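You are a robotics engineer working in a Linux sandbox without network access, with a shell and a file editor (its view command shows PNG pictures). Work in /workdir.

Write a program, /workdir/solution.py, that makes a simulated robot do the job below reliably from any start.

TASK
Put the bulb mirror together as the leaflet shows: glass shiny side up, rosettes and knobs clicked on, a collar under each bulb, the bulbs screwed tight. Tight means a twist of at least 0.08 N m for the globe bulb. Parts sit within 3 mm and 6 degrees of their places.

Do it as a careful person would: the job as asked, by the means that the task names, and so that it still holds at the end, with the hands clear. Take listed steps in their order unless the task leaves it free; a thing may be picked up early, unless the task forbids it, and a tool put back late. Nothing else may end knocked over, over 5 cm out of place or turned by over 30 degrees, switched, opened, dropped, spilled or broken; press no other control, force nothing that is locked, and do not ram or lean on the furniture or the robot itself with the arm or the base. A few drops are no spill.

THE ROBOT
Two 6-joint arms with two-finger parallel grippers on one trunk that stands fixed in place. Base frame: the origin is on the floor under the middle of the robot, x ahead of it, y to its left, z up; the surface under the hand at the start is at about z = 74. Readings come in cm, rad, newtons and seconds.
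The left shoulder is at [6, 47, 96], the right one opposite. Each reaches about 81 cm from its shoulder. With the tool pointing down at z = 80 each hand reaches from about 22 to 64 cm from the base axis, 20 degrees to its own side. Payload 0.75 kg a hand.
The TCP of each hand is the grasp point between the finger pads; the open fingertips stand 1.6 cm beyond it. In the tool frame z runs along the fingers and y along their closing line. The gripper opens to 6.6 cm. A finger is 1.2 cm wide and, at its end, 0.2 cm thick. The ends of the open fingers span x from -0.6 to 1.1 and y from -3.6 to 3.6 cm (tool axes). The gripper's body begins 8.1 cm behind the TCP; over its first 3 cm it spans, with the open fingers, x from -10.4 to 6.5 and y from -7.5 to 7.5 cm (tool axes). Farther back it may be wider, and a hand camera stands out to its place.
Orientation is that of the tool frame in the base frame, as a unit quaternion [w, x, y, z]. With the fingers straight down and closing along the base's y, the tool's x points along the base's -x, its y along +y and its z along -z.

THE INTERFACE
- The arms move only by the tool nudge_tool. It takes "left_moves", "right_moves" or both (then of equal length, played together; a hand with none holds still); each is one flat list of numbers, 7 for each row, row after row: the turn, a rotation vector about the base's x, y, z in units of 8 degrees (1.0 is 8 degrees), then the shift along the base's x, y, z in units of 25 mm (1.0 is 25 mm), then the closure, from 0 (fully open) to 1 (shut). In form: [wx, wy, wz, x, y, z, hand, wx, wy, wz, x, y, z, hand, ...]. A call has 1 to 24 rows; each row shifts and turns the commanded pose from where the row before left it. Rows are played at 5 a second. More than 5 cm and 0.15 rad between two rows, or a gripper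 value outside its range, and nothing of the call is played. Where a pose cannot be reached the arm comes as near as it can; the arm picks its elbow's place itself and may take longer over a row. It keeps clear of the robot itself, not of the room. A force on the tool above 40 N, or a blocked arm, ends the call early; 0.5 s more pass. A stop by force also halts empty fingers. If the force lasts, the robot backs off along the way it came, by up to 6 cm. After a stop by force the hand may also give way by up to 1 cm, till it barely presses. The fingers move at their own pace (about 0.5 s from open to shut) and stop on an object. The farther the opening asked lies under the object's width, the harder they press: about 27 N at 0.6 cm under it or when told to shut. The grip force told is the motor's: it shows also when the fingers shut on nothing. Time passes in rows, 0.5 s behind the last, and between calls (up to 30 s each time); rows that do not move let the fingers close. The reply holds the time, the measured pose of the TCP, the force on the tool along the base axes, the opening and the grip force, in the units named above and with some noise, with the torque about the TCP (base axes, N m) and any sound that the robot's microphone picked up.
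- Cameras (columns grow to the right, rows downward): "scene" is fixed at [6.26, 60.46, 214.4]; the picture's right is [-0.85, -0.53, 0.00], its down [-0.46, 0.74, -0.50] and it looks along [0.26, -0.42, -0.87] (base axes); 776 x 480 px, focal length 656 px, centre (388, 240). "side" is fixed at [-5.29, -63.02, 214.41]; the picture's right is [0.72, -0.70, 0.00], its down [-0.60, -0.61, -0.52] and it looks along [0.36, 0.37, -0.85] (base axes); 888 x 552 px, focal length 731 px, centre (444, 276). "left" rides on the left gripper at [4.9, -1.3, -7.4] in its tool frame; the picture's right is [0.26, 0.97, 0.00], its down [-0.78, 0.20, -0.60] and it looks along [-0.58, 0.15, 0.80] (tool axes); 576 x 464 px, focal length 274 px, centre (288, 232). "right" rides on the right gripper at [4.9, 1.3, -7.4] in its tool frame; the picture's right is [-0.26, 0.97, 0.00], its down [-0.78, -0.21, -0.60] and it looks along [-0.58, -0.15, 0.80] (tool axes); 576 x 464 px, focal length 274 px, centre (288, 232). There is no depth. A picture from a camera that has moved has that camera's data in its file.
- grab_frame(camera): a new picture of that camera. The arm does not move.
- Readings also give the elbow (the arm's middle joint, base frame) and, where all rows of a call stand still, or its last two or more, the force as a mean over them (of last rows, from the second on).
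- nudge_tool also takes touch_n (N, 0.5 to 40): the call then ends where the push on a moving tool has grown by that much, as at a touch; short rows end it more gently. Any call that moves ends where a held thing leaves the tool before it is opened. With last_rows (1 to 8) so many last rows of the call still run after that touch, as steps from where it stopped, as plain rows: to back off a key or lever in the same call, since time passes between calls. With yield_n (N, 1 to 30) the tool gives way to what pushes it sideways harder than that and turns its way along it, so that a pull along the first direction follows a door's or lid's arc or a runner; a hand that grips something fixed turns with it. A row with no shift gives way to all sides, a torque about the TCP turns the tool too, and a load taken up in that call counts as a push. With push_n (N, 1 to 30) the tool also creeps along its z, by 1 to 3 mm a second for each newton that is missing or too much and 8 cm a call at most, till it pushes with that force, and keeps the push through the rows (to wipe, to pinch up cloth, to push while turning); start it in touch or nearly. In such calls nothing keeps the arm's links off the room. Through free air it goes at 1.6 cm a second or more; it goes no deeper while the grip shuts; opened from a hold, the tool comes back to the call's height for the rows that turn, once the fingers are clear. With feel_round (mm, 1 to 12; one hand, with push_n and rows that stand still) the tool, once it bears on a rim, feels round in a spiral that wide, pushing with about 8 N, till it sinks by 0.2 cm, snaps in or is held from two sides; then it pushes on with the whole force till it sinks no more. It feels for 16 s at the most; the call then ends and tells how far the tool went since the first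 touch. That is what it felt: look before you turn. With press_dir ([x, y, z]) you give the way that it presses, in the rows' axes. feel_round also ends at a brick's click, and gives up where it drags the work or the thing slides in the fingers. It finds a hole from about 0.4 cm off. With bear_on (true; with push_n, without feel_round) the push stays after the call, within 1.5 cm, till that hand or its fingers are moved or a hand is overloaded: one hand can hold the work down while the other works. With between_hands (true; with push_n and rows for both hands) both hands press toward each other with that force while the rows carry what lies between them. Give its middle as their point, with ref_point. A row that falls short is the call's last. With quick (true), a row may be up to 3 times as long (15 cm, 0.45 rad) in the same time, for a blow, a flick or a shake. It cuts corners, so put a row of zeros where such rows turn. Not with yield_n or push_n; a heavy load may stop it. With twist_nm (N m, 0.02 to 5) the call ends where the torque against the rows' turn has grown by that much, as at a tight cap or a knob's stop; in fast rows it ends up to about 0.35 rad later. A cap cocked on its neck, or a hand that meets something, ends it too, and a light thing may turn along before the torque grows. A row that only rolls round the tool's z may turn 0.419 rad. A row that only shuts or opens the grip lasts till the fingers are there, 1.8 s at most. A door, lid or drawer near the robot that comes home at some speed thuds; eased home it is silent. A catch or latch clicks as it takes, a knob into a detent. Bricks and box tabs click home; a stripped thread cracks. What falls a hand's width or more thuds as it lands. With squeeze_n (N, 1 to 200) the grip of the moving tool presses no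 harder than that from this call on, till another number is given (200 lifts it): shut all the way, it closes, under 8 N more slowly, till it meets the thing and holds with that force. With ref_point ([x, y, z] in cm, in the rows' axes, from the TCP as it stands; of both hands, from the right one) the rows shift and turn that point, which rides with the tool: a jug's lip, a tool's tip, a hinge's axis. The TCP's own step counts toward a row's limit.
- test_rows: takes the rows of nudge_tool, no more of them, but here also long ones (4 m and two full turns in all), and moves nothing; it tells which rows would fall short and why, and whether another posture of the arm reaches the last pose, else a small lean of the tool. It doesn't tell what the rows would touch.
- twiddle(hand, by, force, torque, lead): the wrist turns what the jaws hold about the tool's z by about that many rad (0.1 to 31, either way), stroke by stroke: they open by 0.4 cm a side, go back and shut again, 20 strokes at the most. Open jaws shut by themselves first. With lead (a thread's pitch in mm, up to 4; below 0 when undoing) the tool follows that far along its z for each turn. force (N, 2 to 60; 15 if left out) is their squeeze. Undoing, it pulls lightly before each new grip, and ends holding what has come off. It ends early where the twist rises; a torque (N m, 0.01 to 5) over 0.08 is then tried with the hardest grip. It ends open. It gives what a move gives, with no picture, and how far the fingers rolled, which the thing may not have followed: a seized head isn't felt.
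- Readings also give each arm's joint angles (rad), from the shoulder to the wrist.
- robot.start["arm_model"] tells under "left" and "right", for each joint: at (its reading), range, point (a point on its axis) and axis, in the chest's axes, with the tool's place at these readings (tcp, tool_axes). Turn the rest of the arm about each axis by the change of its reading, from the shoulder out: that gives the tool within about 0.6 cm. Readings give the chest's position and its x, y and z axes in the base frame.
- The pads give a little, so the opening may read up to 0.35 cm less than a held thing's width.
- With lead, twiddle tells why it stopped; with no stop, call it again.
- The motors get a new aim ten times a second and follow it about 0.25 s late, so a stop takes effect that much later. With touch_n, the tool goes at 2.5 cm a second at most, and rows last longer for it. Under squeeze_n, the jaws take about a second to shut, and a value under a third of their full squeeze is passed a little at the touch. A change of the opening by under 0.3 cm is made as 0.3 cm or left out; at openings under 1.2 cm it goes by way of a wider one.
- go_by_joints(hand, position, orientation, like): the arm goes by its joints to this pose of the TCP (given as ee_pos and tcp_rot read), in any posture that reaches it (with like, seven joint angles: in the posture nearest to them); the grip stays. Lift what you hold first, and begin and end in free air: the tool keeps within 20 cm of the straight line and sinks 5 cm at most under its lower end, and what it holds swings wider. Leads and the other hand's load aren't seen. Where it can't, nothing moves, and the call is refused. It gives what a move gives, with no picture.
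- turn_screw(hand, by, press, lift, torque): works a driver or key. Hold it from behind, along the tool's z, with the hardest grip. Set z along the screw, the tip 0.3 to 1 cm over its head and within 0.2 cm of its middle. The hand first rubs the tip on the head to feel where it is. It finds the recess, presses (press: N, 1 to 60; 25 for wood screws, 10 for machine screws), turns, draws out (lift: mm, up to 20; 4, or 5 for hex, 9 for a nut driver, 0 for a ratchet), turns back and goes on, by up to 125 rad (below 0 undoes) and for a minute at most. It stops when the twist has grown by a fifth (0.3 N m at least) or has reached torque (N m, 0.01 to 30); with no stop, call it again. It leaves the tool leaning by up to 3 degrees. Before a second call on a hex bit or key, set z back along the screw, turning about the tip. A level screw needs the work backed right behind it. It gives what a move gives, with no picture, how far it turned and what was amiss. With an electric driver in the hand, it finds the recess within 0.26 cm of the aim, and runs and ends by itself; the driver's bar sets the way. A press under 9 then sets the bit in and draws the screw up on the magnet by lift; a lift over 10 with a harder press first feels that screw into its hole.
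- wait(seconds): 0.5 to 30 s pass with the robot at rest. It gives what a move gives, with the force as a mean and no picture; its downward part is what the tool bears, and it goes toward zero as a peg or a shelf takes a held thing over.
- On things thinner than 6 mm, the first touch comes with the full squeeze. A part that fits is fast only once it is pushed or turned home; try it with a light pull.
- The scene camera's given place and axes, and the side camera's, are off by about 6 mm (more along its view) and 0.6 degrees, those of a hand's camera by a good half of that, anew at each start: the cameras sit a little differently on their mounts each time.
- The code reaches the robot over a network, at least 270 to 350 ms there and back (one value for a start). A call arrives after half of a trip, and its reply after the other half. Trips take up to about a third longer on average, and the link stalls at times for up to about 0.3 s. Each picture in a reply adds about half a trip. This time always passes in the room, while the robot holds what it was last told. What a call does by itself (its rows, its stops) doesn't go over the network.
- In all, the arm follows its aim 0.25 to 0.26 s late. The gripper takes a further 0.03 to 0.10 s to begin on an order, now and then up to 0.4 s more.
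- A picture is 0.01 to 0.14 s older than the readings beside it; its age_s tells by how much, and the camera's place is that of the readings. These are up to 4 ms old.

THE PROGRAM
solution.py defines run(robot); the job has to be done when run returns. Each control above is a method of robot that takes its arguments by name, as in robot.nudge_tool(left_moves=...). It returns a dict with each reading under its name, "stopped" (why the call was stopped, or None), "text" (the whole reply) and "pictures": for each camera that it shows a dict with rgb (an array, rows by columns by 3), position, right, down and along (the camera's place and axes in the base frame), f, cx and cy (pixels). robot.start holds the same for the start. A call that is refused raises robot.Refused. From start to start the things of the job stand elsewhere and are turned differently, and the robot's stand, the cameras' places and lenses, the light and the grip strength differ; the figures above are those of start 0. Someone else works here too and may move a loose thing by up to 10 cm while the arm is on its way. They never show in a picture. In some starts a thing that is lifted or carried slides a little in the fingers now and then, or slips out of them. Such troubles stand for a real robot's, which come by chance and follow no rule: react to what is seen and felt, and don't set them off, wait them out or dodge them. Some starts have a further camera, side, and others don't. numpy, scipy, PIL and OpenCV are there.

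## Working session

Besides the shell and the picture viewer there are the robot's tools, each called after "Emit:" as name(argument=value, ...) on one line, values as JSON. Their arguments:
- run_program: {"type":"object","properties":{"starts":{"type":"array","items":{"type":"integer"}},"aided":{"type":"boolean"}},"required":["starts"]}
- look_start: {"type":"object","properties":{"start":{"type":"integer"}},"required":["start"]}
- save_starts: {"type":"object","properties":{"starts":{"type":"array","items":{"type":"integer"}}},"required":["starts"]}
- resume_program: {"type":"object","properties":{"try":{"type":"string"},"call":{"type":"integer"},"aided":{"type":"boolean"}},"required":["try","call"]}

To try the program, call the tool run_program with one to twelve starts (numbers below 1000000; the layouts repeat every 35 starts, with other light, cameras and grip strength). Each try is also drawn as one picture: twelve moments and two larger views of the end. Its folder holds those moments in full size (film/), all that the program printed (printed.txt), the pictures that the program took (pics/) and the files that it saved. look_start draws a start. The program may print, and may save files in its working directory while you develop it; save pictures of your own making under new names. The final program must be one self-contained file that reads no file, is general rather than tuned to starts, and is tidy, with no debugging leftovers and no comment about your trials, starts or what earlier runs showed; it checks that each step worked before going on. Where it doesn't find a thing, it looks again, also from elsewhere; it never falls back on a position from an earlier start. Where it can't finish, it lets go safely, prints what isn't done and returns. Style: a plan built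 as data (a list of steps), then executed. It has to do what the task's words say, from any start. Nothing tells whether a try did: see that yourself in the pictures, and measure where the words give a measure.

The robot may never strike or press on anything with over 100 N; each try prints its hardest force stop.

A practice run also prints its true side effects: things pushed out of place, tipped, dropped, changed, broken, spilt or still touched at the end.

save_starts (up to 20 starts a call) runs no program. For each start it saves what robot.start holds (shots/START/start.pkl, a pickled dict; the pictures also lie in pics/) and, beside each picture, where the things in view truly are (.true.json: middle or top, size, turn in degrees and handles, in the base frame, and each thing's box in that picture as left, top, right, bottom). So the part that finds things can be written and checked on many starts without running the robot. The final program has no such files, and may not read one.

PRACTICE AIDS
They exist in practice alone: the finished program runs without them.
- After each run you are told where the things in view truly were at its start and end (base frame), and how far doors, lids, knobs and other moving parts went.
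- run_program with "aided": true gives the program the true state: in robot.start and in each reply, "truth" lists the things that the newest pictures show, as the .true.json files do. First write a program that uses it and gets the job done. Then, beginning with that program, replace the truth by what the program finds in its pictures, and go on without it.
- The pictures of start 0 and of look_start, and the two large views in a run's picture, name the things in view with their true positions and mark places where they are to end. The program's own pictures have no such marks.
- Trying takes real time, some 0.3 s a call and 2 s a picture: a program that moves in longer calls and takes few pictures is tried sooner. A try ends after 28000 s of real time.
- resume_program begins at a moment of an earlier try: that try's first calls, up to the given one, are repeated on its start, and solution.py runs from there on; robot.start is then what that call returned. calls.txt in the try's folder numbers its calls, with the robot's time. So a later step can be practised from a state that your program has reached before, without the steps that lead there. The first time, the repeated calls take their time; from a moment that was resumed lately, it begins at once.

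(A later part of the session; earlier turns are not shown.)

```bash
cd /workdir/dev; cat src/c_vision.py src/c_vision2.py
```

```text
# ---------------------------------------------------------------- pictures and outlines

FINGER = np.array([(.83, 0, 1.6), (-.14, 0, 1.6), (.83, .2, 1.6), (-.14, .2, 1.6), (1.68, 2.0, -2.5),
                   (1.9, .4, -3.7), (-2.5, .67, -5.0), (-2.5, 2.0, -5.0)])
FINGER_ROOT = box((-2.6, 3.0), (.4, 3.3), (-4.0, -6.6))


def finger_solids(width):
    """Both fingers as convex solids in the tool's frame."""
    return [(shape + (0, width / 2, 0)) * (1, side, 1) for side in (1, -1) for shape in (FINGER, FINGER_ROOT)]


def disc(radius):
    reach = np.arange(-int(radius + .01), int(radius + .01) + 1)
    return (np.hypot(*np.meshgrid(reach, reach)) < radius + .3).astype(np.uint8)


class View:
    """A picture, with the pose of the camera that took it (x right, y down, z along)."""

    def __init__(self, picture):
        self.rgb = np.asarray(picture["rgb"])
        self.height, self.width = self.rgb.shape[:2]
        self.f, self.centre = picture["f"], np.array([picture["cx"], picture["cy"]]) - .5
        axes = np.column_stack([picture["right"], picture["down"], picture["along"]])
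        self.told = Pose(picture["position"], Rotation.from_matrix(axes).as_matrix())
        self.pose = self.told
        self.tool = None
        self.hidden = np.zeros((self.height, self.width), bool)
        self.colour = cv2.GaussianBlur(self.rgb.astype(np.float32), (0, 0), .7)
        self.white = self.colour.min(2)
        red, green, blue = cv2.split(self.colour)
        yellow, warm = (green - blue) / (green + blue + 12), (red - green) / (red + green + 12)
        redness = warm / np.maximum(yellow, .05)
        gleam = ramp(green, 215, 245) * ramp(yellow, .03, .07)
        self.rich = 400 * np.maximum(yellow, .5 * gleam - .1)
        self.shades = {"white": self.white * ramp(yellow, .16, .06) * ramp(warm, .16, .06),
                       "gold": 160 * np.maximum(ramp(yellow, .17, .36), gleam) * ramp(redness, .62, .42),
                       "orange": 160 * ramp(yellow, .16, .32) * ramp(redness, .24, .36),
                       "wood": 160 * ramp(yellow, .04, .1) * ramp(warm, .03, .08),
                       "brown": 160 * ramp(warm, .06, .18) * ramp(redness, .45, .65)}

    def project(self, points, pose=None):
        """Pixels and depths of points."""
        pose = pose or self.pose
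        local = (np.asarray(points) - pose.p) @ pose.R
        return local[..., :2] / np.maximum(local[..., 2:], .3) * self.f + self.centre, local[..., 2]

    def ray(self, pixel):
        return unit(self.pose.R @ np.append((np.asarray(pixel) - self.centre) / self.f, 1))

    def on_level(self, pixel, z):
        ray = self.ray(pixel)
        return self.pose.p + ray * (z - self.pose.p[2]) / min(ray[2], -1e-3)

    def paint(self, canvas, points, value=1, pose=None):
        pixels, depth = self.project(points, pose)
        if depth.max() > 1:
            hull = cv2.convexHull(np.clip(pixels, -4000, 4000).astype(np.float32))
            cv2.fillConvexPoly(canvas, (hull * 8).round().astype(np.int32), value, shift=3)

    def mask(self, solids, margin):
        """The pixels that these solids cover."""
        canvas = np.zeros((self.height, self.width), np.uint8)
        for solid in solids:
            self.paint(canvas, solid)
        return cv2.dilate(canvas, disc(margin)) > 0

    def hide(self, solids, margin=4):
        """Marks what these solids cover as not to be used."""
        self.hidden = self.hidden | self.mask(solids, margin)

    def without(self, solids, margin=3):
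        """The same picture, less what these solids cover."""
        view = copy.copy(self)
        view.hide(solids, margin)
        return view

    def usable(self, pixels, border=3):
        inside = np.all((pixels > border) & (pixels < np.array([self.width, self.height]) - 1 - border), axis=-1)
        at = np.where(inside[..., None], pixels, 0).round().astype(int)
        return inside & ~self.hidden[at[..., 1], at[..., 0]]

    def sample(self, image, pixels):
        shape = pixels.shape[:-1]
        flat = (pixels if pixels.ndim == 3 else pixels.reshape(1, -1, 2)).astype(np.float32)
        values = cv2.remap(image, flat[..., 0], flat[..., 1], cv2.INTER_LINEAR, borderMode=cv2.BORDER_REPLICATE)
        return values.reshape(shape + image.shape[2:])

    def from_above(self, image, z, xs, ys):
        """The picture spread over a level grid: rows follow xs and columns ys."""
        grid = np.stack([*np.meshgrid(xs, ys, indexing="ij"), np.full((len(xs), len(ys)), z)], -1)
        pixels, depth = self.project(grid)
        return self.sample(image, pixels), self.usable(pixels) & (depth > 1)


def outline(view, camera, solids, holes=(), step=3.0):
    """Points along the outline of a union of convex solids and of holes: place, pixel and normal to the dark side."""
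    hulls = []
    for index, solid in enumerate([*solids, *holes]):
        pixels, depth = view.project(solid, camera)
        if depth.min() > 2 and np.all(pixels.max(0) > 0) and np.all(pixels.min(0) < (view.width, view.height)):
            order = cv2.convexHull(pixels.astype(np.float32), returnPoints=False)[:, 0]
            corners = pixels[order]
            sides = np.roll(corners, -1, 0) - corners
            lengths = np.linalg.norm(sides, axis=1) + 1e-6
            normals = np.column_stack([sides[:, 1], -sides[:, 0]]) / lengths[:, None]
            hulls.append((index >= len(solids), solid[order], depth[order], corners, lengths, normals))
    found = [np.zeros((0, 7))]
    for hull in hulls:
        is_hole, points, depth, corners, lengths, normals = hull
        marks = np.concatenate([[0], np.cumsum(lengths)])
        along = np.arange(min(step, marks[-1]) / 2, marks[-1], min(step, marks[-1] / 12))
        i = np.searchsorted(marks, along) - 1
        j, share = (i + 1) % len(points), (along - marks[i]) / lengths[i]
        pixels = corners[i] + (corners[j] - corners[i]) * share[:, None]
        share = share * depth[i] / (share * depth[i] + (1 - share) * depth[j])
        keep = view.usable(pixels)
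        for other in hulls:
            near = np.all(other[3].min(0) < corners.max(0) + 2) and np.all(other[3].max(0) > corners.min(0) - 2)
            if near and other is not hull and not is_hole and not other[0]:
                keep &= ((pixels + 2 * normals[i]) @ other[5].T - (other[3] * other[5]).sum(1)).max(1) > 0
        found.append(np.column_stack([points[i] + (points[j] - points[i]) * share[:, None], pixels,
                                      normals[i] * (-1 if is_hole else 1)])[keep])
    found = np.vstack(found)
    return found[:, :3], found[:, 3:5], found[:, 5:]


def find_edges(view, image, pixels, normals, reach, cap=None):
    """How far along each normal the image falls most steeply, and by how much; cap limits it above its outer end."""
    steps = np.arange(-reach - 1.5, reach + 1.51, .5)
    profile = view.sample(image, pixels[:, None] + normals[:, None] * steps[:, None])
    if cap:
        profile = np.minimum(profile, profile[:, -1:] + cap)
    fall, steps = profile[:, :-4] - profile[:, 4:], steps[2:-2]
    if fall.ndim == 3:
        fall = np.linalg.norm(fall, axis=2)
    best = (fall * np.exp(-.5 * (steps / reach) ** 2)).argmax(1).clip(1, len(steps) - 2)
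    a, b, c = (fall[np.arange(len(best)), best + k] for k in (-1, 0, 1))
    return steps[best] + .5 * np.clip((a - c) / (2 * (a - 2 * b + c) - 1e-6), -1, 1), b


def pixel_rates(view, camera, points, normals):
    """How far each pixel moves along its normal when its point moves, per cm along the base axes."""
    local = (points - camera.p) @ camera.R
    rates = np.column_stack([normals, -(normals * local[:, :2]).sum(1) / local[:, 2]]) * view.f / local[:, 2:]
    return rates @ camera.R.T


@dataclass
class Fit:
    step: np.ndarray
    information: np.ndarray
    share: float
    count: int


def fit_pose(edges, spread, reaches, step=None, contrast=12.0, pixels_per_reach=1.0):
    """Finds the step (shift and turn) that brings a model onto the edges in pictures.

    edges(step, reach) gives, for points on the model's outline, their rates of moving with the step,
    how far off the edge lies and its strength. spread is the covariance of the step beforehand.
    """
    step = np.zeros(len(spread)) if step is None else step
    prior = np.linalg.inv(spread)
    for reach in reaches:
        rates, offsets, strength = edges(step, reach)
        strong = strength > contrast
        if strong.sum() < 8:
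            return Fit(step, np.zeros_like(prior), 0.0, 0)
        rates, offsets, change, scale = rates[strong], offsets[strong], np.zeros(len(step)), max(.45, reach * pixels_per_reach / 5)
        for width in (3 * scale, 2 * scale, scale, scale, scale):
            weights = 1 / (1 + ((offsets - rates @ change) / width) ** 2) / (1.5 * scale) ** 2
            information = rates.T @ (rates * weights[:, None])
            change = np.linalg.solve(information + prior, rates.T @ (weights * offsets) - prior @ step)
        step = step + change
    good = int((abs(offsets - rates @ change) < 1.0).sum())
    return Fit(step, information, good / len(strength), good)


def camera_edges(view, image, camera, model):
    """The edges function for moving a camera; model(camera) gives the outline that it should see."""
    def edges(step, reach):
        moved = camera.moved(step)
        points, pixels, normals = model(moved)
        if not len(points):
            return np.zeros((0, 6)), np.zeros(0), np.zeros(0)
        rates = -pixel_rates(view, moved, points, normals)
        return np.hstack([rates, np.cross(points - moved.p, rates)]), *find_edges(view, image, pixels, normals, reach)
    return edges


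def frame_solids():
    """The frame's white sockets, their holes and its seats, in the frame's own axes."""
    sockets = [lathe([(SOCKET_R, PLATE_Z), (SOCKET_R, SOCKET_Z)], at) for at in SOCKETS]
    holes = [ring(.7, SOCKET_Z - .14, at) for at in SOCKETS]
    whole, wall = (7.3, 10.52), (9.64, 10.52)
    blocks = [box(whole, whole, (PLATE_Z, SEAT_Z)), box(wall, whole, (SEAT_Z, WALL_Z)), box(whole, wall, (SEAT_Z, WALL_Z))]
    seats = [[block * (a, b, 1) + (GLASS_U, 0, 0) for block in blocks] for a, b in CORNERS]
    return sockets, holes, seats


SOCKET_SOLIDS, SOCKET_HOLES, SEAT_SOLIDS = frame_solids()
FRAME_MARKS = [[socket] for socket in SOCKET_SOLIDS] + SEAT_SOLIDS


def band_pass(image, fine, coarse):
    return cv2.GaussianBlur(image, (0, 0), fine) - cv2.GaussianBlur(image, (0, 0), coarse)


def find_frame(view):
    """The likeliest x, y and turn of the frame in a picture, best first, by its pattern of sockets and seats."""
    cell = .3
    xs, ys = np.arange(10, 90, cell), np.arange(-55, 55, cell)
    top, seen = view.from_above(view.white, SEAT_Z, xs, ys)
    spots = cv2.morphologyEx(top, cv2.MORPH_TOPHAT, disc(2.7 / cell))
    spots = (ramp(spots, 15, 70) * seen).astype(np.float32)
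    us, vs = np.arange(-16, 16, cell), np.arange(-20, 20, cell)
    grid = np.stack(np.meshgrid(us, vs, indexing="ij"), -1)
    found = []
    for turn in np.arange(-20, 21, 2) * DEG:
        local = grid @ rot_z(turn)[:2, :2]
        u, v = local[..., 0], abs(local[..., 1])
        marks = (abs(abs(u - GLASS_U) - 8.9) < 1.7) & (abs(v - 8.9) < 1.7)
        for at in SOCKETS[::2]:
            marks |= np.hypot(u - at[0], v - at[1]) < 1.4
        plate = (abs(u) < PLATE_HALF[0] - 1) & (v < PLATE_HALF[1] - 1)
        pattern = cv2.GaussianBlur(((marks - .2) * plate).astype(np.float32), (0, 0), 1.5)
        scores = cv2.matchTemplate(spots, pattern, cv2.TM_CCORR)
        peaks = np.argwhere(scores >= cv2.dilate(scores, np.ones((25, 25))))
        found += [(scores[i, j], np.array([xs[i] - us[0], ys[j] - vs[0], turn])) for i, j in peaks]
    places = []
    for _, place in sorted(found, key=lambda entry: -entry[0]):
        if len(places) < 3 and all(norm(place[:2] - other[:2]) > 4 for other in places):
            places.append(place)
    return places


def catch_frame(view, camera, spread, reach):
    """A first step for a camera (in the frame's axes) whose pose is only roughly known."""
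    shades = band_pass(view.white, 1.5, 7) * ~view.hidden
    margin = int(reach) + 40
    shades = np.pad(shades, margin)
    points, choices = [], []
    for solids in FRAME_MARKS:
        point = np.vstack(solids).mean(0)
        pixel, depth = view.project(point, camera)
        if depth < 5 or not view.usable(pixel):
            continue
        canvas = np.zeros((view.height, view.width), np.float32)
        for solid in solids:
            view.paint(canvas, solid, 1.0, camera)
        x, y = pixel.round().astype(int) + margin
        half = int(min(38, 4 * view.f / depth))
        pattern = band_pass(np.pad(canvas, margin)[y - half:y + half + 1, x - half:x + half + 1], 1.5, 7)
        span = half + int(reach)
        scores = cv2.matchTemplate(shades[y - span:y + span + 1, x - span:x + span + 1], pattern, cv2.TM_CCOEFF_NORMED)
        peaks = np.argwhere((scores >= cv2.dilate(scores, np.ones((9, 9)))) & (scores > .4))
        peaks = sorted(peaks, key=lambda at: -scores[tuple(at)])[:6]
        if peaks:
            points.append(point)
            choices.append(pixel + np.array(peaks)[:, ::-1] - int(reach))
    if len(points) < 3:
        return None
    points, prior = np.array(points), np.linalg.inv(spread)

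    def solve(pairs, step):
        at, wanted = points[[i for i, _ in pairs]], np.array([pixel for _, pixel in pairs])
        for _ in range(2):
            moved = camera.moved(step)
            both, normals = np.repeat(at, 2, 0), np.tile(np.eye(2), (len(at), 1))
            rates = -pixel_rates(view, moved, both, normals)
            rates = np.hstack([rates, np.cross(both - moved.p, rates)]) / 1.5
            miss = (wanted - view.project(at, moved)[0]).ravel() / 1.5
            step = step + np.linalg.solve(rates.T @ rates + prior, rates.T @ miss - prior @ step)
        return step

    def agreeing(step, within):
        pixels = view.project(points, camera.moved(step))[0]
        nearest = [options[np.linalg.norm(options - pixel, axis=1).argmin()] for options, pixel in zip(choices, pixels)]
        return [(i, nearest[i]) for i in range(len(points)) if norm(nearest[i] - pixels[i]) < within]

    best = (0.0, None)
    for i, j in itertools.combinations(range(len(points)), 2):
        if norm(points[i] - points[j]) < 15:
            continue
        for a, b in itertools.product(choices[i][:2], choices[j][:2]):
            step = solve([(i, a), (j, b)], np.zeros(6))
            for within in (9, 5):
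                pairs = agreeing(step, within)
                step = solve(pairs, step) if pairs else step
            score = len(agreeing(step, 3.5)) - .05 * step @ prior @ step
            if score > best[0]:
                best = (score, step)
    return best[1] if best[0] > 2.4 else None


def finger_outline(view, camera, width):
    """The straight edges of the two fingers, in the tool's frame."""
    points, normals = [], []
    for side in (1, -1):
        corners = (FINGER + (0, width / 2, 0)) * (1, side, 1)
        for a, b, count in ((1, 6, 30), (0, 1, 8), (4, 2, 20)):
            along = corners[a] + (corners[b] - corners[a]) * np.linspace(.15, .85, count)[:, None]
            ends = view.project(along[[0, -1]], camera)[0]
            way = unit(ends[1] - ends[0]) * side
            points.append(along)
            normals.append(np.tile([way[1], -way[0]], (count, 1)))
    points = np.vstack(points)
    return points, view.project(points, camera)[0], np.vstack(normals)



# ---------------------------------------------------------------- finding parts

def roundness(views, kind, centres):
    """How much the pictures look like a part of this kind at each of these centres, from 0 to 1."""
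    angles = np.linspace(0, 2 * np.pi, 12, endpoint=False)
    total, weight = np.zeros(len(centres)), np.full(len(centres), .4)
    for view in views:
        pixels, depth = view.project(centres)
        seen = view.usable(pixels) & (depth > 5) & (depth < 45)
        if not seen.any():
            continue
        offset = (pixels[seen] - view.centre) / view.f
        slant = np.sqrt(1 + (offset ** 2).sum(1))[:, None, None]
        around = np.column_stack([np.cos(angles), np.sin(angles)])[None]
        spokes = (around + offset[:, None] * (around * offset[:, None]).sum(2, keepdims=True) / (1 + slant)) \
            * (kind.ball * view.f / depth[seen])[:, None, None]
        inner, outer = (pixels[seen, None] + spokes * share for share in (.72, 1.3))
        usable = view.usable(inner) & view.usable(outer)
        fall = view.sample(view.shades[kind.shade], inner) - view.sample(view.shades[kind.shade], outer)
        total[seen] += (np.clip(fall / 70, -.5, 1) * usable).mean(1)
        weight[seen] += usable.mean(1)
    return total / weight


def near_rim(view, part):
    """The stretch of a part's top rim that runs across it in the picture: places, pixels and normals."""
    points = part.pose(part.kind.rim)
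    pixels = view.project(points)[0]
    along = np.roll(pixels, -1, 0) - np.roll(pixels, 1, 0)
    normals = np.column_stack([along[:, 1], -along[:, 0]]) / (np.linalg.norm(along, axis=1, keepdims=True) + 1e-6)
    feet = part.pose(part.kind.rim * (1, 1, 0))
    facing = ((feet - part.pose.p) * (view.pose.p - feet)).sum(1) > 0
    keep = facing & (abs(((view.project(feet)[0] - pixels) * normals).sum(1)) > 2.5) & view.usable(pixels)
    return points[keep], pixels[keep], normals[keep]


def part_edges(view, part, slide, reach):
    """Points on a part's outline and rim, their normals, how far off their edges lie, and how strong those are."""
    span = max(1.5, reach * view.f / view.project(part.centre)[1])
    points, pixels, normals = outline(view, view.pose, part.solids)
    if not len(points):
        return points, normals, *np.zeros((3, 0))
    pixels = pixels + normals * slide[2]
    image = view.shades["white"] if part.kind.shade == "white" else view.rich
    offsets, strength = find_edges(view, image, pixels + slide[:2], normals, span, cap=90)
    if reach < .2:
        offsets += find_edges(view, view.colour, pixels + slide[:2] + normals * offsets[:, None], normals, 1)[0]
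    found = [(points, normals, np.ones(len(points)), offsets, strength)]
    if reach < .4 and len(part.kind.rim):
        points, pixels, normals = near_rim(view, part)
        if len(points):
            found.append((points, normals, np.zeros(len(points)),
                          *find_edges(view, view.colour, pixels + slide[:2], normals, span)))
    return [np.concatenate(column) for column in zip(*found)]


def fit_part(views, guess, shift=.6, tilt=.3, reaches=(.55, .3, .2, .12, .08), spread=None, wobble=.1, swell=.4):
    """Fits a part to the pictures, each of which may be off by about wobble. Reaches are in cm."""
    views = [view for view in views if in_sight(view, guess.centre)]
    start = Pose(guess.centre, guess.pose.R)
    scales = [view.f / view.project(guess.centre)[1] for view in views]
    covariance = np.diag(np.array([shift] * 3 + [tilt] * 3 + [x for s in scales for x in (wobble * s, wobble * s, swell)]) ** 2)
    if spread is not None:
        covariance[:6, :6] = spread

    def part_after(step):
        pose = start.moved(step[:6])
        return part_at(guess.kind, pose.p, pose.R[:, 2])

    def edges(step, reach):
        part, found = part_after(step), [(np.zeros((0, len(step))), np.zeros(0), np.zeros(0))]
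        for i, view in enumerate(views):
            points, normals, outer, offsets, strength = part_edges(view, part, step[6 + 3 * i:9 + 3 * i], reach)
            rates, own = pixel_rates(view, view.pose, points, normals), np.zeros((len(points), 3 * len(views)))
            own[:, 3 * i:3 * i + 3] = np.column_stack([normals, outer])
            found.append((np.hstack([rates, np.cross(points - part.centre, rates), own]), offsets, strength))
        return [np.concatenate(column) for column in zip(*found)]

    fit = fit_pose(edges, covariance, reaches, contrast=18, pixels_per_reach=np.mean(scales or [1]))
    part = part_after(fit.step)
    part.match = fit.share * min(1, fit.count / 25) * min(1, filling(views, part) / .6)
    return part


def in_sight(view, point):
    pixel, depth = view.project(point)
    return 3 < depth < 50 and np.all(pixel > 0) and np.all(pixel < (view.width, view.height))


def filling(views, part):
    """The share of the part's inside that has its shade in the pictures."""
    points, values = part.pose(ring(.8 * part.kind.radius, part.kind.middle[2] * (1 if part.kind in (BULB, GLOBE) else 1.7))), []
    for view in views:
        pixels = view.project(points)[0]
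        values += list(view.sample(view.shades[part.kind.shade], pixels)[view.usable(pixels)])
    return float(np.mean(ramp(np.array(values), 60, 130))) if values else 0.0


def bulb_axes(views, centre):
    """The likeliest axes of a bulb whose globe lies here."""
    if centre[2] > 79:
        return [UP]
    tilts = [t for t in np.arange(55, 116, 10) * DEG if centre[2] - GLOBE_Z * np.cos(t) > TABLE_Z - .3]
    azimuths = np.arange(0, 360, 8) * DEG
    axes = np.array([[level(a) * np.sin(t) + UP * np.cos(t) for a in azimuths] for t in tilts or [np.pi / 2]])
    necks = centre - axes[:, :, None] * np.array([2.6, 3.0, 3.4, 4.0, 4.6])[:, None]
    score = np.zeros(axes.shape[:2])
    for view in (view for view in views if in_sight(view, centre)):
        rays = necks - view.pose.p
        beside = np.cross(rays, axes[:, :, None])
        beside *= np.array([2.2, 1.9, 1.6, 1.3, 1.3])[:, None] / np.linalg.norm(beside, axis=-1, keepdims=True)
        clear = np.linalg.norm(np.cross(rays, centre - view.pose.p), axis=-1) / np.linalg.norm(rays, axis=-1) > GLOBE_R
        middle, *sides = (view.project(points.reshape(-1, 5, 3))[0] for points in (necks, necks + beside, necks - beside))
        shade = view.shades["white"]
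        inside = view.sample(shade, middle)
        fall = np.minimum(inside - sum(view.sample(shade, side) for side in sides) / 2 - 20, inside - (140, 140, 130, 105, 95))
        score += (np.clip(fall / 50, -1, 1) * view.usable(middle) * clear.reshape(-1, 5)).sum(1).reshape(score.shape)
    best = score.max(0)
    peaks = [i for i in np.argsort(-best) if best[i] >= best[np.arange(i - 3, i + 4) % len(best)].max()]
    return [axes[score[:, i].argmax(), i] for i in peaks[:3] if best[i] >= best.max() - 3]


def settle_on(views, kind, centre):
    """The best fit of a part near this centre."""
    if kind is not BULB:
        return fit_part(views, part_at(kind, centre), tilt=.02 if kind is STAND else .25)
    globe = fit_part(views, part_at(GLOBE, centre), shift=1.0, tilt=.01, reaches=(.6, .3))
    return max((fit_part(views, part_at(kind, globe.centre, axis), shift=.3, tilt=.02 if axis is UP else .2)
                for axis in bulb_axes(views, globe.centre)), key=lambda part: part.match)


def find_parts(views, kind, low, high, floors=(MAT_Z - .15,), most=8):
    """The parts of a kind that the pictures show between two corners on the table, best match first."""
    cell = .4
    xs, ys = np.arange(low[0], high[0], cell), np.arange(low[1], high[1], cell)
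    heights = [floor + (GLOBE_R if kind is BULB else kind.middle[2]) for floor in floors]
    peaks = []
    for z in heights + ([MAT_Z + GLOBE_Z] if kind is BULB else []):
        grid = np.stack([*np.meshgrid(xs, ys, indexing="ij"), np.full((len(xs), len(ys)), z)], -1)
        votes = np.vstack([roundness(views, kind, rows.reshape(-1, 3)).reshape(rows.shape[:2])
                           for rows in np.array_split(grid, len(xs) // 60 + 1)]).astype(np.float32)
        tops = (votes >= cv2.dilate(votes, np.ones((7, 7)))) & (votes > .22)
        peaks += zip(votes[tops], grid[tops])
    parts = []
    for _, centre in sorted(peaks, key=lambda peak: -peak[0])[:2 * most + 2]:
        if all(norm(centre - part.centre) > kind.radius for part in parts if part.match > .6):
            parts.append(settle_on(views, kind, centre))
    return distinct([part for part in parts if part.match > .3])


def distinct(parts):
    """Of parts that would overlap, keeps the one that matches best."""
    kept = []
    for part in sorted(parts, key=lambda part: -part.match):
        if all(norm(part.centre - other.centre) > .7 * (part.kind.radius + other.kind.radius) for other in kept):
            kept.append(part)
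    return kept


def glass_edges(view, pose):
    """Points along the edges of the glass that face the camera, with their pixels and normals; pose is at its middle."""
    along = np.arange(-GLASS_HALF + .6, GLASS_HALF - .5, .45)
    camera, points, ways = pose.inverse()(view.pose.p), [], []
    for quarter, face in itertools.product(range(4), (1, -1)):
        out, way = level(quarter * np.pi / 2), level((quarter + 1) * np.pi / 2)
        if camera @ out > GLASS_HALF + 2 or camera[2] * face > 0:
            points.append(out * GLASS_HALF + UP * face * GLASS_THICK / 2 + way * along[:, None])
            ways.append(np.tile(way, (len(along), 1)))
    points, ways = pose(np.vstack(points)), np.vstack(ways) @ pose.R.T
    (pixels, depth), ahead = view.project(points), view.project(points + .1 * ways)[0]
    normals = (ahead - pixels)[:, ::-1] * (1, -1) / (np.linalg.norm(ahead - pixels, axis=1, keepdims=True) + 1e-9)
    keep = view.usable(pixels) & (depth > 5)
    return points[keep], pixels[keep], normals[keep]


def fit_glass(views, guesses, spread, reaches=(6, 4, 2.5, 1.5, 1.5)):
    """The pose of the glass's middle that best fits the pictures, and the share of its edges found there."""
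    def fitted(guess):
        def edges(step, reach):
            pose, found = guess.moved(step), [(np.zeros((0, 6)), np.zeros(0), np.zeros(0))]
            for view in views:
                points, pixels, normals = glass_edges(view, pose)
                if len(points):
                    rates = pixel_rates(view, view.pose, points, normals)
                    found.append((np.hstack([rates, np.cross(points - pose.p, rates)]),
                                  *find_edges(view, view.colour, pixels, normals, reach)))
            return [np.concatenate(column) for column in zip(*found)]
        fit = fit_pose(edges, np.diag(np.array(spread) ** 2), reaches, contrast=14)
        return guess.moved(fit.step), fit.share * min(1, fit.count / 80)
    return max(map(fitted, guesses), key=lambda result: result[1])


def find_glass(views, low, high, z):
    """Poses at which a level glass with its top at this height would best fit the edges in the pictures."""
    cell = .2
    xs, ys = np.arange(low[0], high[0], cell), np.arange(low[1], high[1], cell)
    total, weight = np.zeros((2, len(xs), len(ys)), np.float32), np.full((len(xs), len(ys)), .7, np.float32)
    for view in views:
        top, seen = view.from_above(view.colour, z, xs, ys)
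        for axis in (0, 1):
            total[axis] += np.clip(np.linalg.norm(np.gradient(top, axis=axis), axis=2) / 15, 0, 1) * seen
        weight += seen
    slopes = [cv2.GaussianBlur(part / weight, (0, 0), .8) for part in total]
    grid = np.stack(np.meshgrid(*[np.arange(-13.6, 13.7, cell)] * 2, indexing="ij"), -1)
    found = []
    for turn in np.arange(-45, 45, 1.5) * DEG:
        local = abs(grid @ rot_z(turn)[:2, :2])
        sides = [(np.exp(-((local[..., i] - GLASS_HALF) / .25) ** 2) * (local[..., 1 - i] < GLASS_HALF)).astype(np.float32) for i in (0, 1)]
        scores = sum(cv2.matchTemplate(slope, side, cv2.TM_CCORR) for slope, side in zip(slopes, sides))
        i, j = np.unravel_index(scores.argmax(), scores.shape)
        found.append((scores[i, j], Pose((xs[i] + 13.6, ys[j] + 13.6, z - GLASS_THICK / 2), rot_z(turn))))
    return [pose for _, pose in sorted(found, key=lambda entry: -entry[0])[:3]]
```

```bash
cd /workdir/dev; cat src/d_eyes.py src/e_table.py src/f_routes.py
```

```text
# ---------------------------------------------------------------- calibration

ARM_SPREAD = np.array([*np.array([1, 1, 1, 3, 2, 3]) * DEG, *np.array([.06, .12, .4]) * DEG,
                       .3, .3, .3, *[.4 * DEG] * 3, .35, .35, .5, *[.4 * DEG] * 3])
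PICTURE_SPREAD = np.diag(np.array([.025, .025, .025, .001, .001, .001]) ** 2)


class Eyes:
    """Takes pictures and keeps a Kalman estimate of the frame's place and of both arms' errors."""

    def __init__(self, robot, arms):
        self.robot, self.arms = robot, arms
        self.state = np.zeros(45)
        self.spread = np.diag(np.concatenate([[2.0, 2.0, 2 * DEG], ARM_SPREAD, ARM_SPREAD]) ** 2)
        self.slots = {"left": slice(3, 24), "right": slice(24, 45)}
        self.mounts = {name: arm.reading.inverse() @ View(robot.start["pictures"][name]).told
                       for name, arm in arms.items()}

    @property
    def frame(self):
        return self.frame_at(self.state)

    @staticmethod
    def frame_at(state):
        return Pose((state[0], state[1], 0), rot_z(state[2]))

    def mount(self, name, state=None):
        return self.mounts[name].moved((self.state if state is None else state)[self.slots[name]][15:])

    def doubt_frame(self, shift):
        self.spread[:3, :3] += np.diag([shift, shift, shift / 15]) ** 2

    def rates(self, predict, indices):
        pose = predict(self.state)
        rates = np.zeros((6, len(self.state)))
        for i in indices:
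            state = self.state.copy()
            state[i] += 1e-4
            rates[:, i] = pose.step_to(predict(state)) / 1e-4
        return rates

    def update(self, predict, indices, seen, noise):
        """Takes in that predict(state) was seen at a pose, with this covariance."""
        before = self.state
        for _ in range(2):
            rates = self.rates(predict, indices)
            gain = self.spread @ rates.T @ np.linalg.inv(rates @ self.spread @ rates.T + noise)
            self.state = before + gain @ (predict(self.state).step_to(seen) + rates @ (self.state - before))
        self.spread = self.spread - gain @ rates @ self.spread
        self.spread = (self.spread + self.spread.T) / 2
        for name, arm in self.arms.items():
            arm.errors = self.state[self.slots[name]]

    def measured(self, fit, start, spread):
        """The pose and covariance that the edges alone give, with the prior taken out again."""
        information = fit.information + np.linalg.inv(spread) * 1e-3
        noise = np.linalg.inv(information)
        return start.moved(fit.step + noise @ np.linalg.solve(spread, fit.step) * .999), noise

    def calibrate_mount(self, arm, views):
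        """Finds how the camera sits on the hand from the fingers' edges; views are (view, opening) pairs."""
        indices = range(self.slots[arm.name].start + 15, self.slots[arm.name].stop)
        start, spread = self.mount(arm.name), self.spread[np.ix_(indices, indices)]

        def edges_of(step, reach):
            parts = [camera_edges(view, view.colour.max(2), start,
                                  lambda camera: finger_outline(view, camera, width))(step, reach)
                     for view, width in views]
            return [np.concatenate(column) for column in zip(*parts)]

        fits = [fit_pose(edges_of, spread, (14, 10, 6, 4, 3, 2, 2), np.array([x, y, 0, 0, 0, 0]), 15)
                for x in (0, -.45, .45) for y in (0, -.45, .45)]
        fit = max(fits, key=lambda f: f.share)
        if fit.share > .6:
            seen, noise = self.measured(fit, start, spread)
            self.update(lambda state: self.mount(arm.name, state), indices, seen,
                        noise + np.diag([.03, .02, .04, .002, .002, .002]) ** 2)
        return fit.share > .6

    def grab(self, camera):
        return View(self.robot.grab_frame(camera=camera)["pictures"][camera])

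    def look(self, arm, landmarks=None):
        """A picture of a hand's camera, posed in the true world, and corrected by the marks that landmarks(view) gives."""
        view = self.grab(arm.name)
        name, slot, q = arm.name, self.slots[arm.name], arm.joints.copy()
        drift = arm.forward(q).inverse() @ view.told @ self.mounts[name].inverse()

        def predict(state):
            return self.frame_at(state).inverse() @ arm.true_pose(q, state[slot]) @ drift @ self.mount(name, state)

        def place(camera):
            view.pose = self.frame @ camera
            view.tool = view.pose @ self.mount(name).inverse()

        place(predict(self.state))
        view.hide([view.tool(solid) for solid in finger_solids(arm.width)])
        camera = landmarks and self.register(*landmarks(view), predict, [0, 1, 2, *range(slot.start, slot.stop)])
        if camera:
            place(camera)
        view.registered = bool(camera)
        return view

    def register(self, view, solids, holes, predict, indices):
        """Fits a picture to the frame's marks and learns from it; gives the camera's pose in the frame's axes, or None."""
        start, rates = predict(self.state), self.rates(predict, indices)
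        spread = rates @ self.spread @ rates.T + PICTURE_SPREAD
        edges = camera_edges(view, view.shades["white"], start, lambda camera: outline(view, camera, solids, holes))
        slopes = edges(np.zeros(6), 2)[0]
        if len(slopes) < 40:
            return None
        doubt = np.sqrt(np.einsum("ij,jk,ik->i", slopes, spread, slopes)).mean()
        step = np.zeros(6) if doubt < 4 else catch_frame(view, start, spread, np.clip(4 * doubt, 15, 70))
        if step is None:
            return None
        fit = fit_pose(edges, spread, (6, 4, 3, 2, 2), step)
        if fit.share < .62 or fit.count < 30:
            return None
        seen, noise = self.measured(fit, start, spread)
        self.update(predict, indices, seen, noise + PICTURE_SPREAD)
        return start.moved(fit.step)


# ---------------------------------------------------------------- the table and what is on it

CELL = .25
XS, YS = np.arange(10, 100, CELL), np.arange(-85, 85, CELL)
GRID = np.stack([*np.meshgrid(XS, YS, indexing="ij"), np.zeros((len(XS), len(YS)))], -1)
GAPS = np.array([0, .25, .5, .75, 1.0, 1.5, 2.25], np.float32)
TRUNK_X, BIN_Z, LEAFLET_Z = 16.5, 83.0, 103.0
GLASS_BOX = box(*[(-GLASS_HALF, GLASS_HALF)] * 2, (-GLASS_THICK / 2, GLASS_THICK / 2))
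GLASS_HOME = Pose((GLASS_U, 0, SEAT_Z + GLASS_THICK / 2))
FRAME_SOLIDS = [box(*[(-half, half) for half in PLATE_HALF], (TABLE_Z, PLATE_Z)), *SOCKET_SOLIDS, *sum(SEAT_SOLIDS, []),
                *(ring(.35, 79.6, at) for at in PINS), *(ring(.35, 78.3, at) for at in SHAFTS)]


def cells(points):
    return (points[..., :2] - (XS[0], YS[0])) / CELL


def stamp(heights, solid):
    """Raises a map of heights to the top of a convex solid."""
    at = cells(solid)[:, ::-1]
    low, high = np.maximum(np.floor(at.min(0)), 0).astype(int), np.maximum(at.max(0) + 2, 0).astype(int)
    patch = heights[low[1]:high[1], low[0]:high[0]]
    if patch.size:
        canvas, levels = np.zeros(patch.shape, np.float32), np.round(solid[:, 2] / .2)
        for layer in np.unique(levels):
            hull = cv2.convexHull((at[levels >= layer] - low).astype(np.float32))
            cv2.fillConvexPoly(canvas, (hull * 8).round().astype(np.int32), float(solid[levels == layer, 2].max()), shift=3)
        np.maximum(patch, canvas, out=patch)


class Ground:
    """A map of heights that tells how much room there is round points."""

    def __init__(self, floor, solids):
        self.heights = floor.copy()
        for solid in solids:
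            stamp(self.heights, solid)
        self.layers = np.stack([cv2.dilate(self.heights, disc(gap / CELL)) for gap in GAPS], -1)

    def around(self, points):
        """The greatest height within each of the gaps of these points."""
        at = np.clip(cells(points).round().astype(int), 0, np.array(self.heights.shape) - 1)
        return self.layers[at[..., 0], at[..., 1]]

    def room(self, points, weight=1.0):
        """The gap to the nearest thing, with gaps below the points multiplied by weight."""
        return np.minimum(GAPS, (points[..., 2:] - self.around(points)) * weight).max(-1)


def votes(views, shade, limit, z, blur):
    """For each cell, the share of the pictures in which it has a shade, and the number that show it."""
    total, weight = np.zeros((2, len(XS), len(YS)), np.float32)
    for view in views:
        top, seen = view.from_above(view.shades[shade], z, XS, YS)
        total, weight = total + (top > limit) * seen, weight + seen
    total, weight = (cv2.GaussianBlur(image, (0, 0), blur / CELL) for image in (total, weight))
    return total / (weight + .02), weight


def find_mat(grey):
    """The corners of a mat, from a map that is 1 where the table is covered and -1 where it is bare."""
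    reach, best = np.arange(-20, 20.1, CELL), (-np.inf, None)
    grid = np.stack(np.meshgrid(reach, reach, indexing="ij"), -1)
    for turn in np.arange(-20, 20.5) * DEG:
        pattern = ramp((abs(grid @ rot_z(turn)[:2, :2]) - MAT_HALF).max(-1), CELL / 2, -CELL / 2)
        scores = cv2.matchTemplate(grey.astype(np.float32), pattern.astype(np.float32), cv2.TM_CCORR)
        i, j = np.unravel_index(scores.argmax(), scores.shape)
        best = max(best, (scores[i, j], Pose((XS[i] - reach[0], YS[j] - reach[0], 0), rot_z(turn))), key=lambda entry: entry[0])
    return best[1](box(*[(-half, half) for half in MAT_HALF], (MAT_Z,)))


def map_floor(views, frame, covers):
    """The heights of what stays put: the table, the mats, the bins, the leaflet and the robot's trunk."""
    views = [view.without(covers) for view in views]
    floor = np.full(GRID.shape[:2], TABLE_Z, np.float32)
    u, v = np.moveaxis(frame.inverse()(GRID)[..., :2], -1, 0)
    share, count = votes(views, "wood", 80, MAT_Z, .2)
    grey = (1 - 2 * share) * np.minimum(count, 1) * (abs(u) < 22)
    for side in (1, -1):
        stamp(floor, find_mat(np.where((side * v > PLATE_HALF[1]) & (side * v < 50), grey, -.2)))
    share, count = votes(views, "wood", 80, TABLE_Z + 1, .2)
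    taken = (share < .25) & (count > 1.5) & (floor < MAT_Z - .1) & (u < 34) & (abs(v) < 64) \
        & ((u > 17.5) | (abs(v) > 45) & (u > -6))
    count, labels = cv2.connectedComponents(cv2.morphologyEx(taken.astype(np.uint8), cv2.MORPH_OPEN, disc(3)))
    for patch in (labels == label for label in range(1, count)):
        inside = cv2.dilate(patch.astype(np.uint8), disc(2))
        if patch.sum() * CELL ** 2 < 40:
            continue
        if abs(v[patch]).min() < 10:
            behind = u - np.polyval(np.polyfit(*front_edge(u[patch], v[patch]), 1), v)
            top = np.maximum.accumulate(inside, 0) * np.clip(TABLE_Z + 4 * (behind + 1), TABLE_Z, LEAFLET_Z)
        else:
            outward = slice(None, None, 1 if v[patch].mean() > 0 else -1)
            top = np.maximum.accumulate(inside[:, outward], 1)[:, outward] * BIN_Z
        floor = np.maximum(floor, top).astype(np.float32)
    floor[XS < TRUNK_X] = 110
    return floor


def front_edge(u, v):
    """Places across a patch, and where it begins at each."""
    strips = np.linspace(-11, 11, 9)
    return strips, [u[abs(v - strip) < 2].min(initial=40) for strip in strips]


class Table:
    """What is known of the things: those lying about in the base frame, those on the mirror by their slots."""

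    def __init__(self, eyes):
        self.eyes = eyes
        self.floor = None
        self.loose = []
        self.placed = {}
        self.glass = self.rack = None

    def mounted(self):
        """The parts on the mirror."""
        return [Part(slot.kind, Pose(self.eyes.frame((*slot.at, z)))) for slot, z in self.placed.items()]

    def solids(self, without=None):
        """Everything but the frame itself, less a part and whatever is at its place."""
        parts = [part for part in self.loose + self.mounted()
                 if without is None or part.kind is not without.kind or norm(part.centre - without.centre) > 1.5]
        glass = [] if self.glass is None else [self.glass(GLASS_BOX)]
        return [solid for part in parts for solid in part.solids] + glass

    def at_rest(self, part):
        """A part that is seen nearly upright, set square onto what it stands on."""
        if angle_between(part.axis, UP) > 7 * DEG:
            return part
        heights = self.floor.copy()
        for solid in [self.eyes.frame(FRAME_SOLIDS[0])] + ([] if self.glass is None else [self.glass(GLASS_BOX)]):
            stamp(heights, solid)
        at = np.clip(cells(part.pose(ring(.3, 0, count=8))).round().astype(int), 0, np.array(heights.shape) - 1)
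        floor = heights[at[:, 0], at[:, 1]].max()
        return Part(part.kind, Pose((*part.centre[:2], floor if abs(floor - part.pose.p[2]) < .7 else part.pose.p[2])), part.match)

    def assume_floor(self):
        """Until the table has been mapped, takes everything on it to be as high as it could be."""
        u, v = np.moveaxis(self.eyes.frame.inverse()(GRID)[..., :2], -1, 0)
        tall = (GRID[..., 0] < TRUNK_X) | (u > 19) & (abs(v) < 24)
        self.floor = np.where(tall, LEAFLET_Z, BIN_Z).astype(np.float32)

    def landmarks(self, view, held):
        """The picture less what covers the frame's white marks, and those marks and their holes in the frame's axes."""
        frame = self.eyes.frame
        collars = [part for part in self.mounted() if part.kind is COLLAR]
        solids, holes, tops = sum(SEAT_SOLIDS, []), [], []
        for socket, hole, collar, bulb in zip(SOCKET_SOLIDS, SOCKET_HOLES, COLLAR_SLOTS, BULB_SLOTS):
            if self.placed.get(bulb) == TIGHT_Z:
                solids = solids + Part(BULB, Pose((*bulb.at, TIGHT_Z))).solids[:2]
            elif bulb not in self.placed:
                solids = solids + [ring(SOCKET_R, SOCKET_Z, bulb.at) if collar in self.placed else socket]
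                holes.append(hole)
                tops.append(frame(ring(SOCKET_R, SOCKET_Z, bulb.at)))
        covers = [part for part in self.loose + self.mounted() + held
                  if part.kind is not COLLAR or all(norm(part.centre - other.centre) > .1 for other in collars)]
        covers = [solid for part in covers for solid in part.solids
                  if part.kind is not BULB or abs(part.pose.p[2] - TIGHT_Z) > 1e-6]
        masked = view.without(covers + ([] if self.glass is None else [self.glass(GLASS_BOX)]), 4)
        masked.hidden |= view.mask([part.solids[0] for part in collars], 3) & ~view.mask(tops, 2)
        return masked, solids, holes

    def ground(self, without=None):
        rails = [] if self.rack is None else [self.rack(rail) for rail in RACK_RAILS]
        return Ground(self.floor, [self.eyes.frame(solid) for solid in FRAME_SOLIDS] + rails + self.solids(without))


# ---------------------------------------------------------------- grips and routes

SPINS = np.arange(-180, 180, 10) * DEG
TIP = np.array([.35, 0, 1.6])
GLOBE_PAD = np.array([.22, 0, .15])
FINGER_SECTIONS = np.array([(1.6, -.14, .83, .2), (-2.5, -1.6, 1.7, 2.0), (-4, -2.2, 3.0, 3.0), (-7.3, -2.6, 3.2, 3.3)])[::-1]
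HAND_BODY = np.vstack([box((-2.2, 2.2), np.linspace(-7.5, 7.5, 9), (-7.3, -10)),
                       box((4.3, 6.6), (-2.4, 0, 2.4), (-6.6, -8.7, -11)),
                       box(np.linspace(-11.5, -3, 5), (-2.3, 2.3), (-9.5, -14)),
                       box((-3.2, 3.2), (-3.2, 3.2), (-12, -15, -18, -21, -24))])
HOP_COST = 3.0


def finger_points(width):
    """Points over both fingers in the tool's frame."""
    points = []
    for z in (1.6, .8, 0, -1.2, -2.5, -4, -5.6, -7.3):
        back, front, thick = (np.interp(z, FINGER_SECTIONS[:, 0], column) for column in FINGER_SECTIONS.T[1:])
        points.append(box((back, (back + front) / 2, front), width / 2 + np.array([0, thick]), (z,)))
    points = np.vstack(points)
    return np.vstack([points, points * (1, -1, 1)])


def crowding(poses, ground, width):
    """How near the hand comes to things at each of these poses; infinite where it would press on them."""
    fingers = finger_points(width)
    gaps = ground.room(poses(fingers), np.where(fingers[:, 2:] > .5, 4, 1.5)).min(-1) / .75
    body = ground.room(poses(HAND_BODY)).min(-1) / 2
    return np.where((body > .3) & (gaps > -1.2), 6 * ramp(gaps, 1, -1.2) ** 2 * 2.2 ** 2 + 5 * ramp(body, 1, .3) ** 2, np.inf)


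def efforts(arm, poses, ground, width):
    """What it costs an arm to work at each of these poses, coming from above."""
    costs = np.full(poses.p.shape[:-1], np.inf)
    possible = (poses.R[..., 2, 2] < .15) & (np.linalg.norm(poses.p - arm.shoulder, axis=-1) < arm.upper + arm.fore + arm.hand)
    costs[possible] = np.maximum(arm.strain(poses[possible]), arm.strain(poses[possible].shifted(UP * 4.5)))
    possible = np.isfinite(costs)
    costs[possible] += crowding(poses[possible], ground, width)
    return costs


def spun(grips):
    """Each pose of the tool in a part's frame, at all spins about the part's axis."""
    return Pose(np.zeros((len(SPINS), 3)), rot_z(SPINS)) @ Pose(grips.p[..., None, :], grips.R[..., None, :, :])


@dataclass(eq=False)
class Grip:
    """The tool's pose in a part's frame, the width that it holds, the opening that it comes with,
    and what it costs for merely moving the part and for setting it into its slot."""
    pose: Pose
    width: float
    opening: float
    moving: float
    setting: float


def side_grip(kind, lean, spare):
    """A grip on a part's upright side, leaning about the closing line."""
    tip = kind.tip_z + .5 * abs(np.sin(lean))
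    depth = max(0, kind.grip_z - tip) / np.cos(lean)
    pose = pose_with(TIP - (0, 0, depth), UP * max(tip, kind.grip_z), tool_axes(0, lean))
    cost = (lean / (45 * DEG)) ** 2
    return Grip(pose, 2 * kind.radius, 2 * kind.radius + spare, cost + 2.4 - 2 * spare, 2 * cost + 2.4 - 2 * spare)


def globe_grip(lean, twist=0.0, tight=False):
    """A grip on a bulb's globe; twist tips the closing line. A tight one needs less room and less reach."""
    pose = pose_with(GLOBE_PAD + (.08, 0, .6) if tight else GLOBE_PAD, BULB.middle, rot_x(twist) @ tool_axes(0, lean))
    cost = (twist / (20 * DEG)) ** 2 + (lean / (120 * DEG)) ** 2 + 1.5 * tight
    unseen, flat = ramp(lean, 24 * DEG, 0), ramp(abs(lean), 50 * DEG, 90 * DEG)
    return Grip(pose, 2 * GLOBE_R, 2 * GLOBE_R + (.7 if tight else 1.2), cost, 2 * cost + 2.5 * unseen + 2 * flat ** 2)


def thread_grip(lean):
    """A grip on the thread of a lying bulb, good only for moving it."""
    return Grip(pose_with(TIP - (0, 0, .3), UP * 1.45, tool_axes(0, lean)), 1.24, 2.6, 3.5, np.inf)


@cache
def grips_of(kind):
    if kind is not BULB:
        return [side_grip(kind, lean * DEG, spare) for spare in (1.2, .7) for lean in range(-35, 51, 5)]
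    return [globe_grip(lean * DEG, twist * DEG, tight) for tight in (False, True)
            for lean in range(-120, 121, 8) for twist in (0, 10, -10, 20, -20)] \
        + [thread_grip(side * lean * DEG) for side in (1, -1) for lean in range(72, 125, 6)]


@dataclass(eq=False)
class Site:
    """Where a part lies or may be put, and the slot, if it is one."""
    pose: Pose
    slot: Slot = None


@dataclass
class Hop:
    arm: Arm
    part: Part
    grip: Grip
    spin: float
    site: Site
    goal: Slot
    cost: float


def stopovers(table, ground, kind):
    """Free places where a part can be left for the other hand, or for another grip."""
    frame = table.eyes.frame
    if kind is not BULB:
        spots = frame([(-11.8, v, PLATE_Z) for v in np.arange(-15, 15.1, 2.5)])
        rims = ground.around(spots[:, None] + np.vstack([ring(r, 0) for r in (0, 1, kind.radius)]))[..., 3]
        return [Site(Pose(spot)) for spot, rim in zip(spots, rims) if rim.max() < PLATE_Z + .1]
    sites = [Site(slot.pose(frame), slot) for slot in BULB_SLOTS if slot not in table.placed]
    uneven = (abs(ground.heights - MAT_Z) > .1) | (abs(frame.inverse()(GRID)[..., 1] + 31) > 12)
    room = cv2.distanceTransform((~uneven).astype(np.uint8), cv2.DIST_L2, 5) * CELL
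    middle = GRID[np.unravel_index(room.argmax(), room.shape)]
    for azimuth in np.arange(0, 360, 30) * DEG:
        axis = level(azimuth) * np.sin(LYING_TILT) + UP * np.cos(LYING_TILT)
        sites.append(Site(part_at(BULB, middle + level(azimuth) * 1.2 + UP * (MAT_Z + GLOBE_R), axis).pose))
    return sites


def plan_hop(table, arms, parts, slot):
    """The first hop of the easiest route that brings one of these parts to a slot, or None if there is no route."""
    kind, ground = slot.kind, table.ground()
    grips = grips_of(kind)
    moving, setting = [grip.moving for grip in grips], [grip.setting for grip in grips]
    groups = [(opening, spun(stacked([grip.pose for grip in group])))
              for opening, group in itertools.groupby(grips, key=lambda grip: grip.opening)]

    def costs_at(site, ground):
        return [np.vstack([efforts(arm, site.pose @ poses, ground, opening) for opening, poses in groups]) for arm in arms]

    goal = Site(slot.pose(table.eyes.frame), slot)
    sites = [goal] + [site for site in stopovers(table, ground, kind) if site.slot is not slot]
    taking = np.array([costs_at(site, ground) for site in sites]).min(-1)
    leaving = taking + np.array([moving if site.slot is None else setting for site in sites])[:, None]
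    between = (taking[:, None] + leaving[None]).min((2, 3)) + HOP_COST
    to_go = np.where(np.arange(len(sites)) == 0, 0, np.inf)
    for _ in range(2):
        to_go = np.minimum(to_go, (between + to_go).min(1))
    hops = []
    for part in parts:
        picking = np.array(costs_at(Site(part.pose), table.ground(without=part)))
        totals = picking.min(-1) + leaving + to_go[:, None, None]
        totals[[norm(site.pose.p - part.pose.p) < 1 and angle_between(site.pose.R[:, 2], part.axis) < .4 for site in sites]] = np.inf
        site, arm, grip = np.unravel_index(totals.argmin(), totals.shape)
        hops.append(Hop(arms[arm], part, grips[grip], SPINS[picking[arm, grip].argmin()], sites[site], slot, totals.min()))
    return min((hop for hop in hops if np.isfinite(hop.cost)), key=lambda hop: hop.cost, default=None)


def plan_strokes(table, arms, slot):
    """The arm, the grip and the range of spins with which a bulb is best screwed in."""
    bulb = Part(BULB, slot.pose(table.eyes.frame))
    ground, best = table.ground(without=bulb), (np.inf, None)
    grips = [globe_grip(lean * DEG) for lean in range(15, 71, 5)]
    poses = spun(stacked([grip.pose for grip in grips]))
    for arm in arms:
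        costs = np.maximum(*(efforts(arm, bulb.pose.shifted(UP * down) @ poses, ground, grips[0].opening)
                             for down in (0, TIGHT_Z - slot.home)))
        for steps in range(3, 11):
            worst = np.max([np.roll(costs, -k, 1) for k in range(steps + 1)], axis=0) + 30 / steps
            grip, first = np.unravel_index(worst.argmin(), worst.shape)
            if worst.min() < best[0]:
                best = (worst.min(), (arm, grips[grip], SPINS[first] + np.arange(steps + 1) * (SPINS[1] - SPINS[0])))
    return best[1]


def plan_way(arm, goal, ground, load=()):
    """Joint angles along the lowest way to a posture that keeps the hand, and points that it carries, clear."""
    points = np.vstack([finger_points(arm.width), HAND_BODY, *load])

    def rising(q, height):
        pose = arm.true_pose(q)
        ends = [pose.shifted(UP * min(height, 3)), pose.shifted(UP * height - pose.R[:, 2] * max(height - 3, 0) / 2)]
        first = arm.line(pose, ends[0], q)
        second = first and arm.line(*ends, first[-1])
        return second and [q] + first + second

    heights = (0, 3, 6, 9, 13, 18)
    rises = [{height: rising(q, height) for height in heights} for q in (arm.joints, goal)]
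    best = (-np.inf, None)
    for up, down in sorted(itertools.product(heights, heights), key=lambda pair: sum(pair) + max(pair) / 4):
        if rises[0][up] and rises[1][down]:
            path = rises[0][up][:-1] + blend(rises[0][up][-1], rises[1][down][-1]) + rises[1][down][-2::-1]
            poses = stacked([arm.true_pose(q) for q in path])
            room = ground.room(poses(points)).min(1)
            wanted = np.min([room[end] + .35 * np.linalg.norm(poses.p - poses.p[end], axis=1) - .55 for end in (0, -1)], axis=0)
            spare = (room - np.minimum(wanted, 2.2)).min()
            if spare >= 0:
                return path
            best = max(best, (spare, path), key=lambda entry: entry[0])
    if best[0] < -1.2:
        raise Trouble(f"the {arm.name} arm finds no clear way")
    return best[1]


def plan_look(arm, ground, target, distance, azimuth, lean=0.0, roll=0.0):
    """A posture from which the hand's camera sees a point, turned about as asked."""
    azimuths, leans = np.meshgrid(azimuth + np.arange(-40, 41, 10) * DEG, lean + np.arange(-20, 51, 5) * DEG)
    R = tool_axes(azimuths, leans, roll)
    sight = np.array([4.9, -1.3 * arm.side, -7.4]) + distance * unit((-.42, .13 * arm.side, .9))
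    poses = Pose(target - R @ sight, R)
    costs = efforts(arm, poses, ground, OPENING) + ((azimuths - azimuth) / .4) ** 2 + ((leans - lean) / .3) ** 2
    costs[ground.room(poses(finger_points(OPENING))).min(-1) < 2] = np.inf
    return arm.solve(poses[np.unravel_index(costs.argmin(), costs.shape)]) if np.isfinite(costs.min()) else None
```

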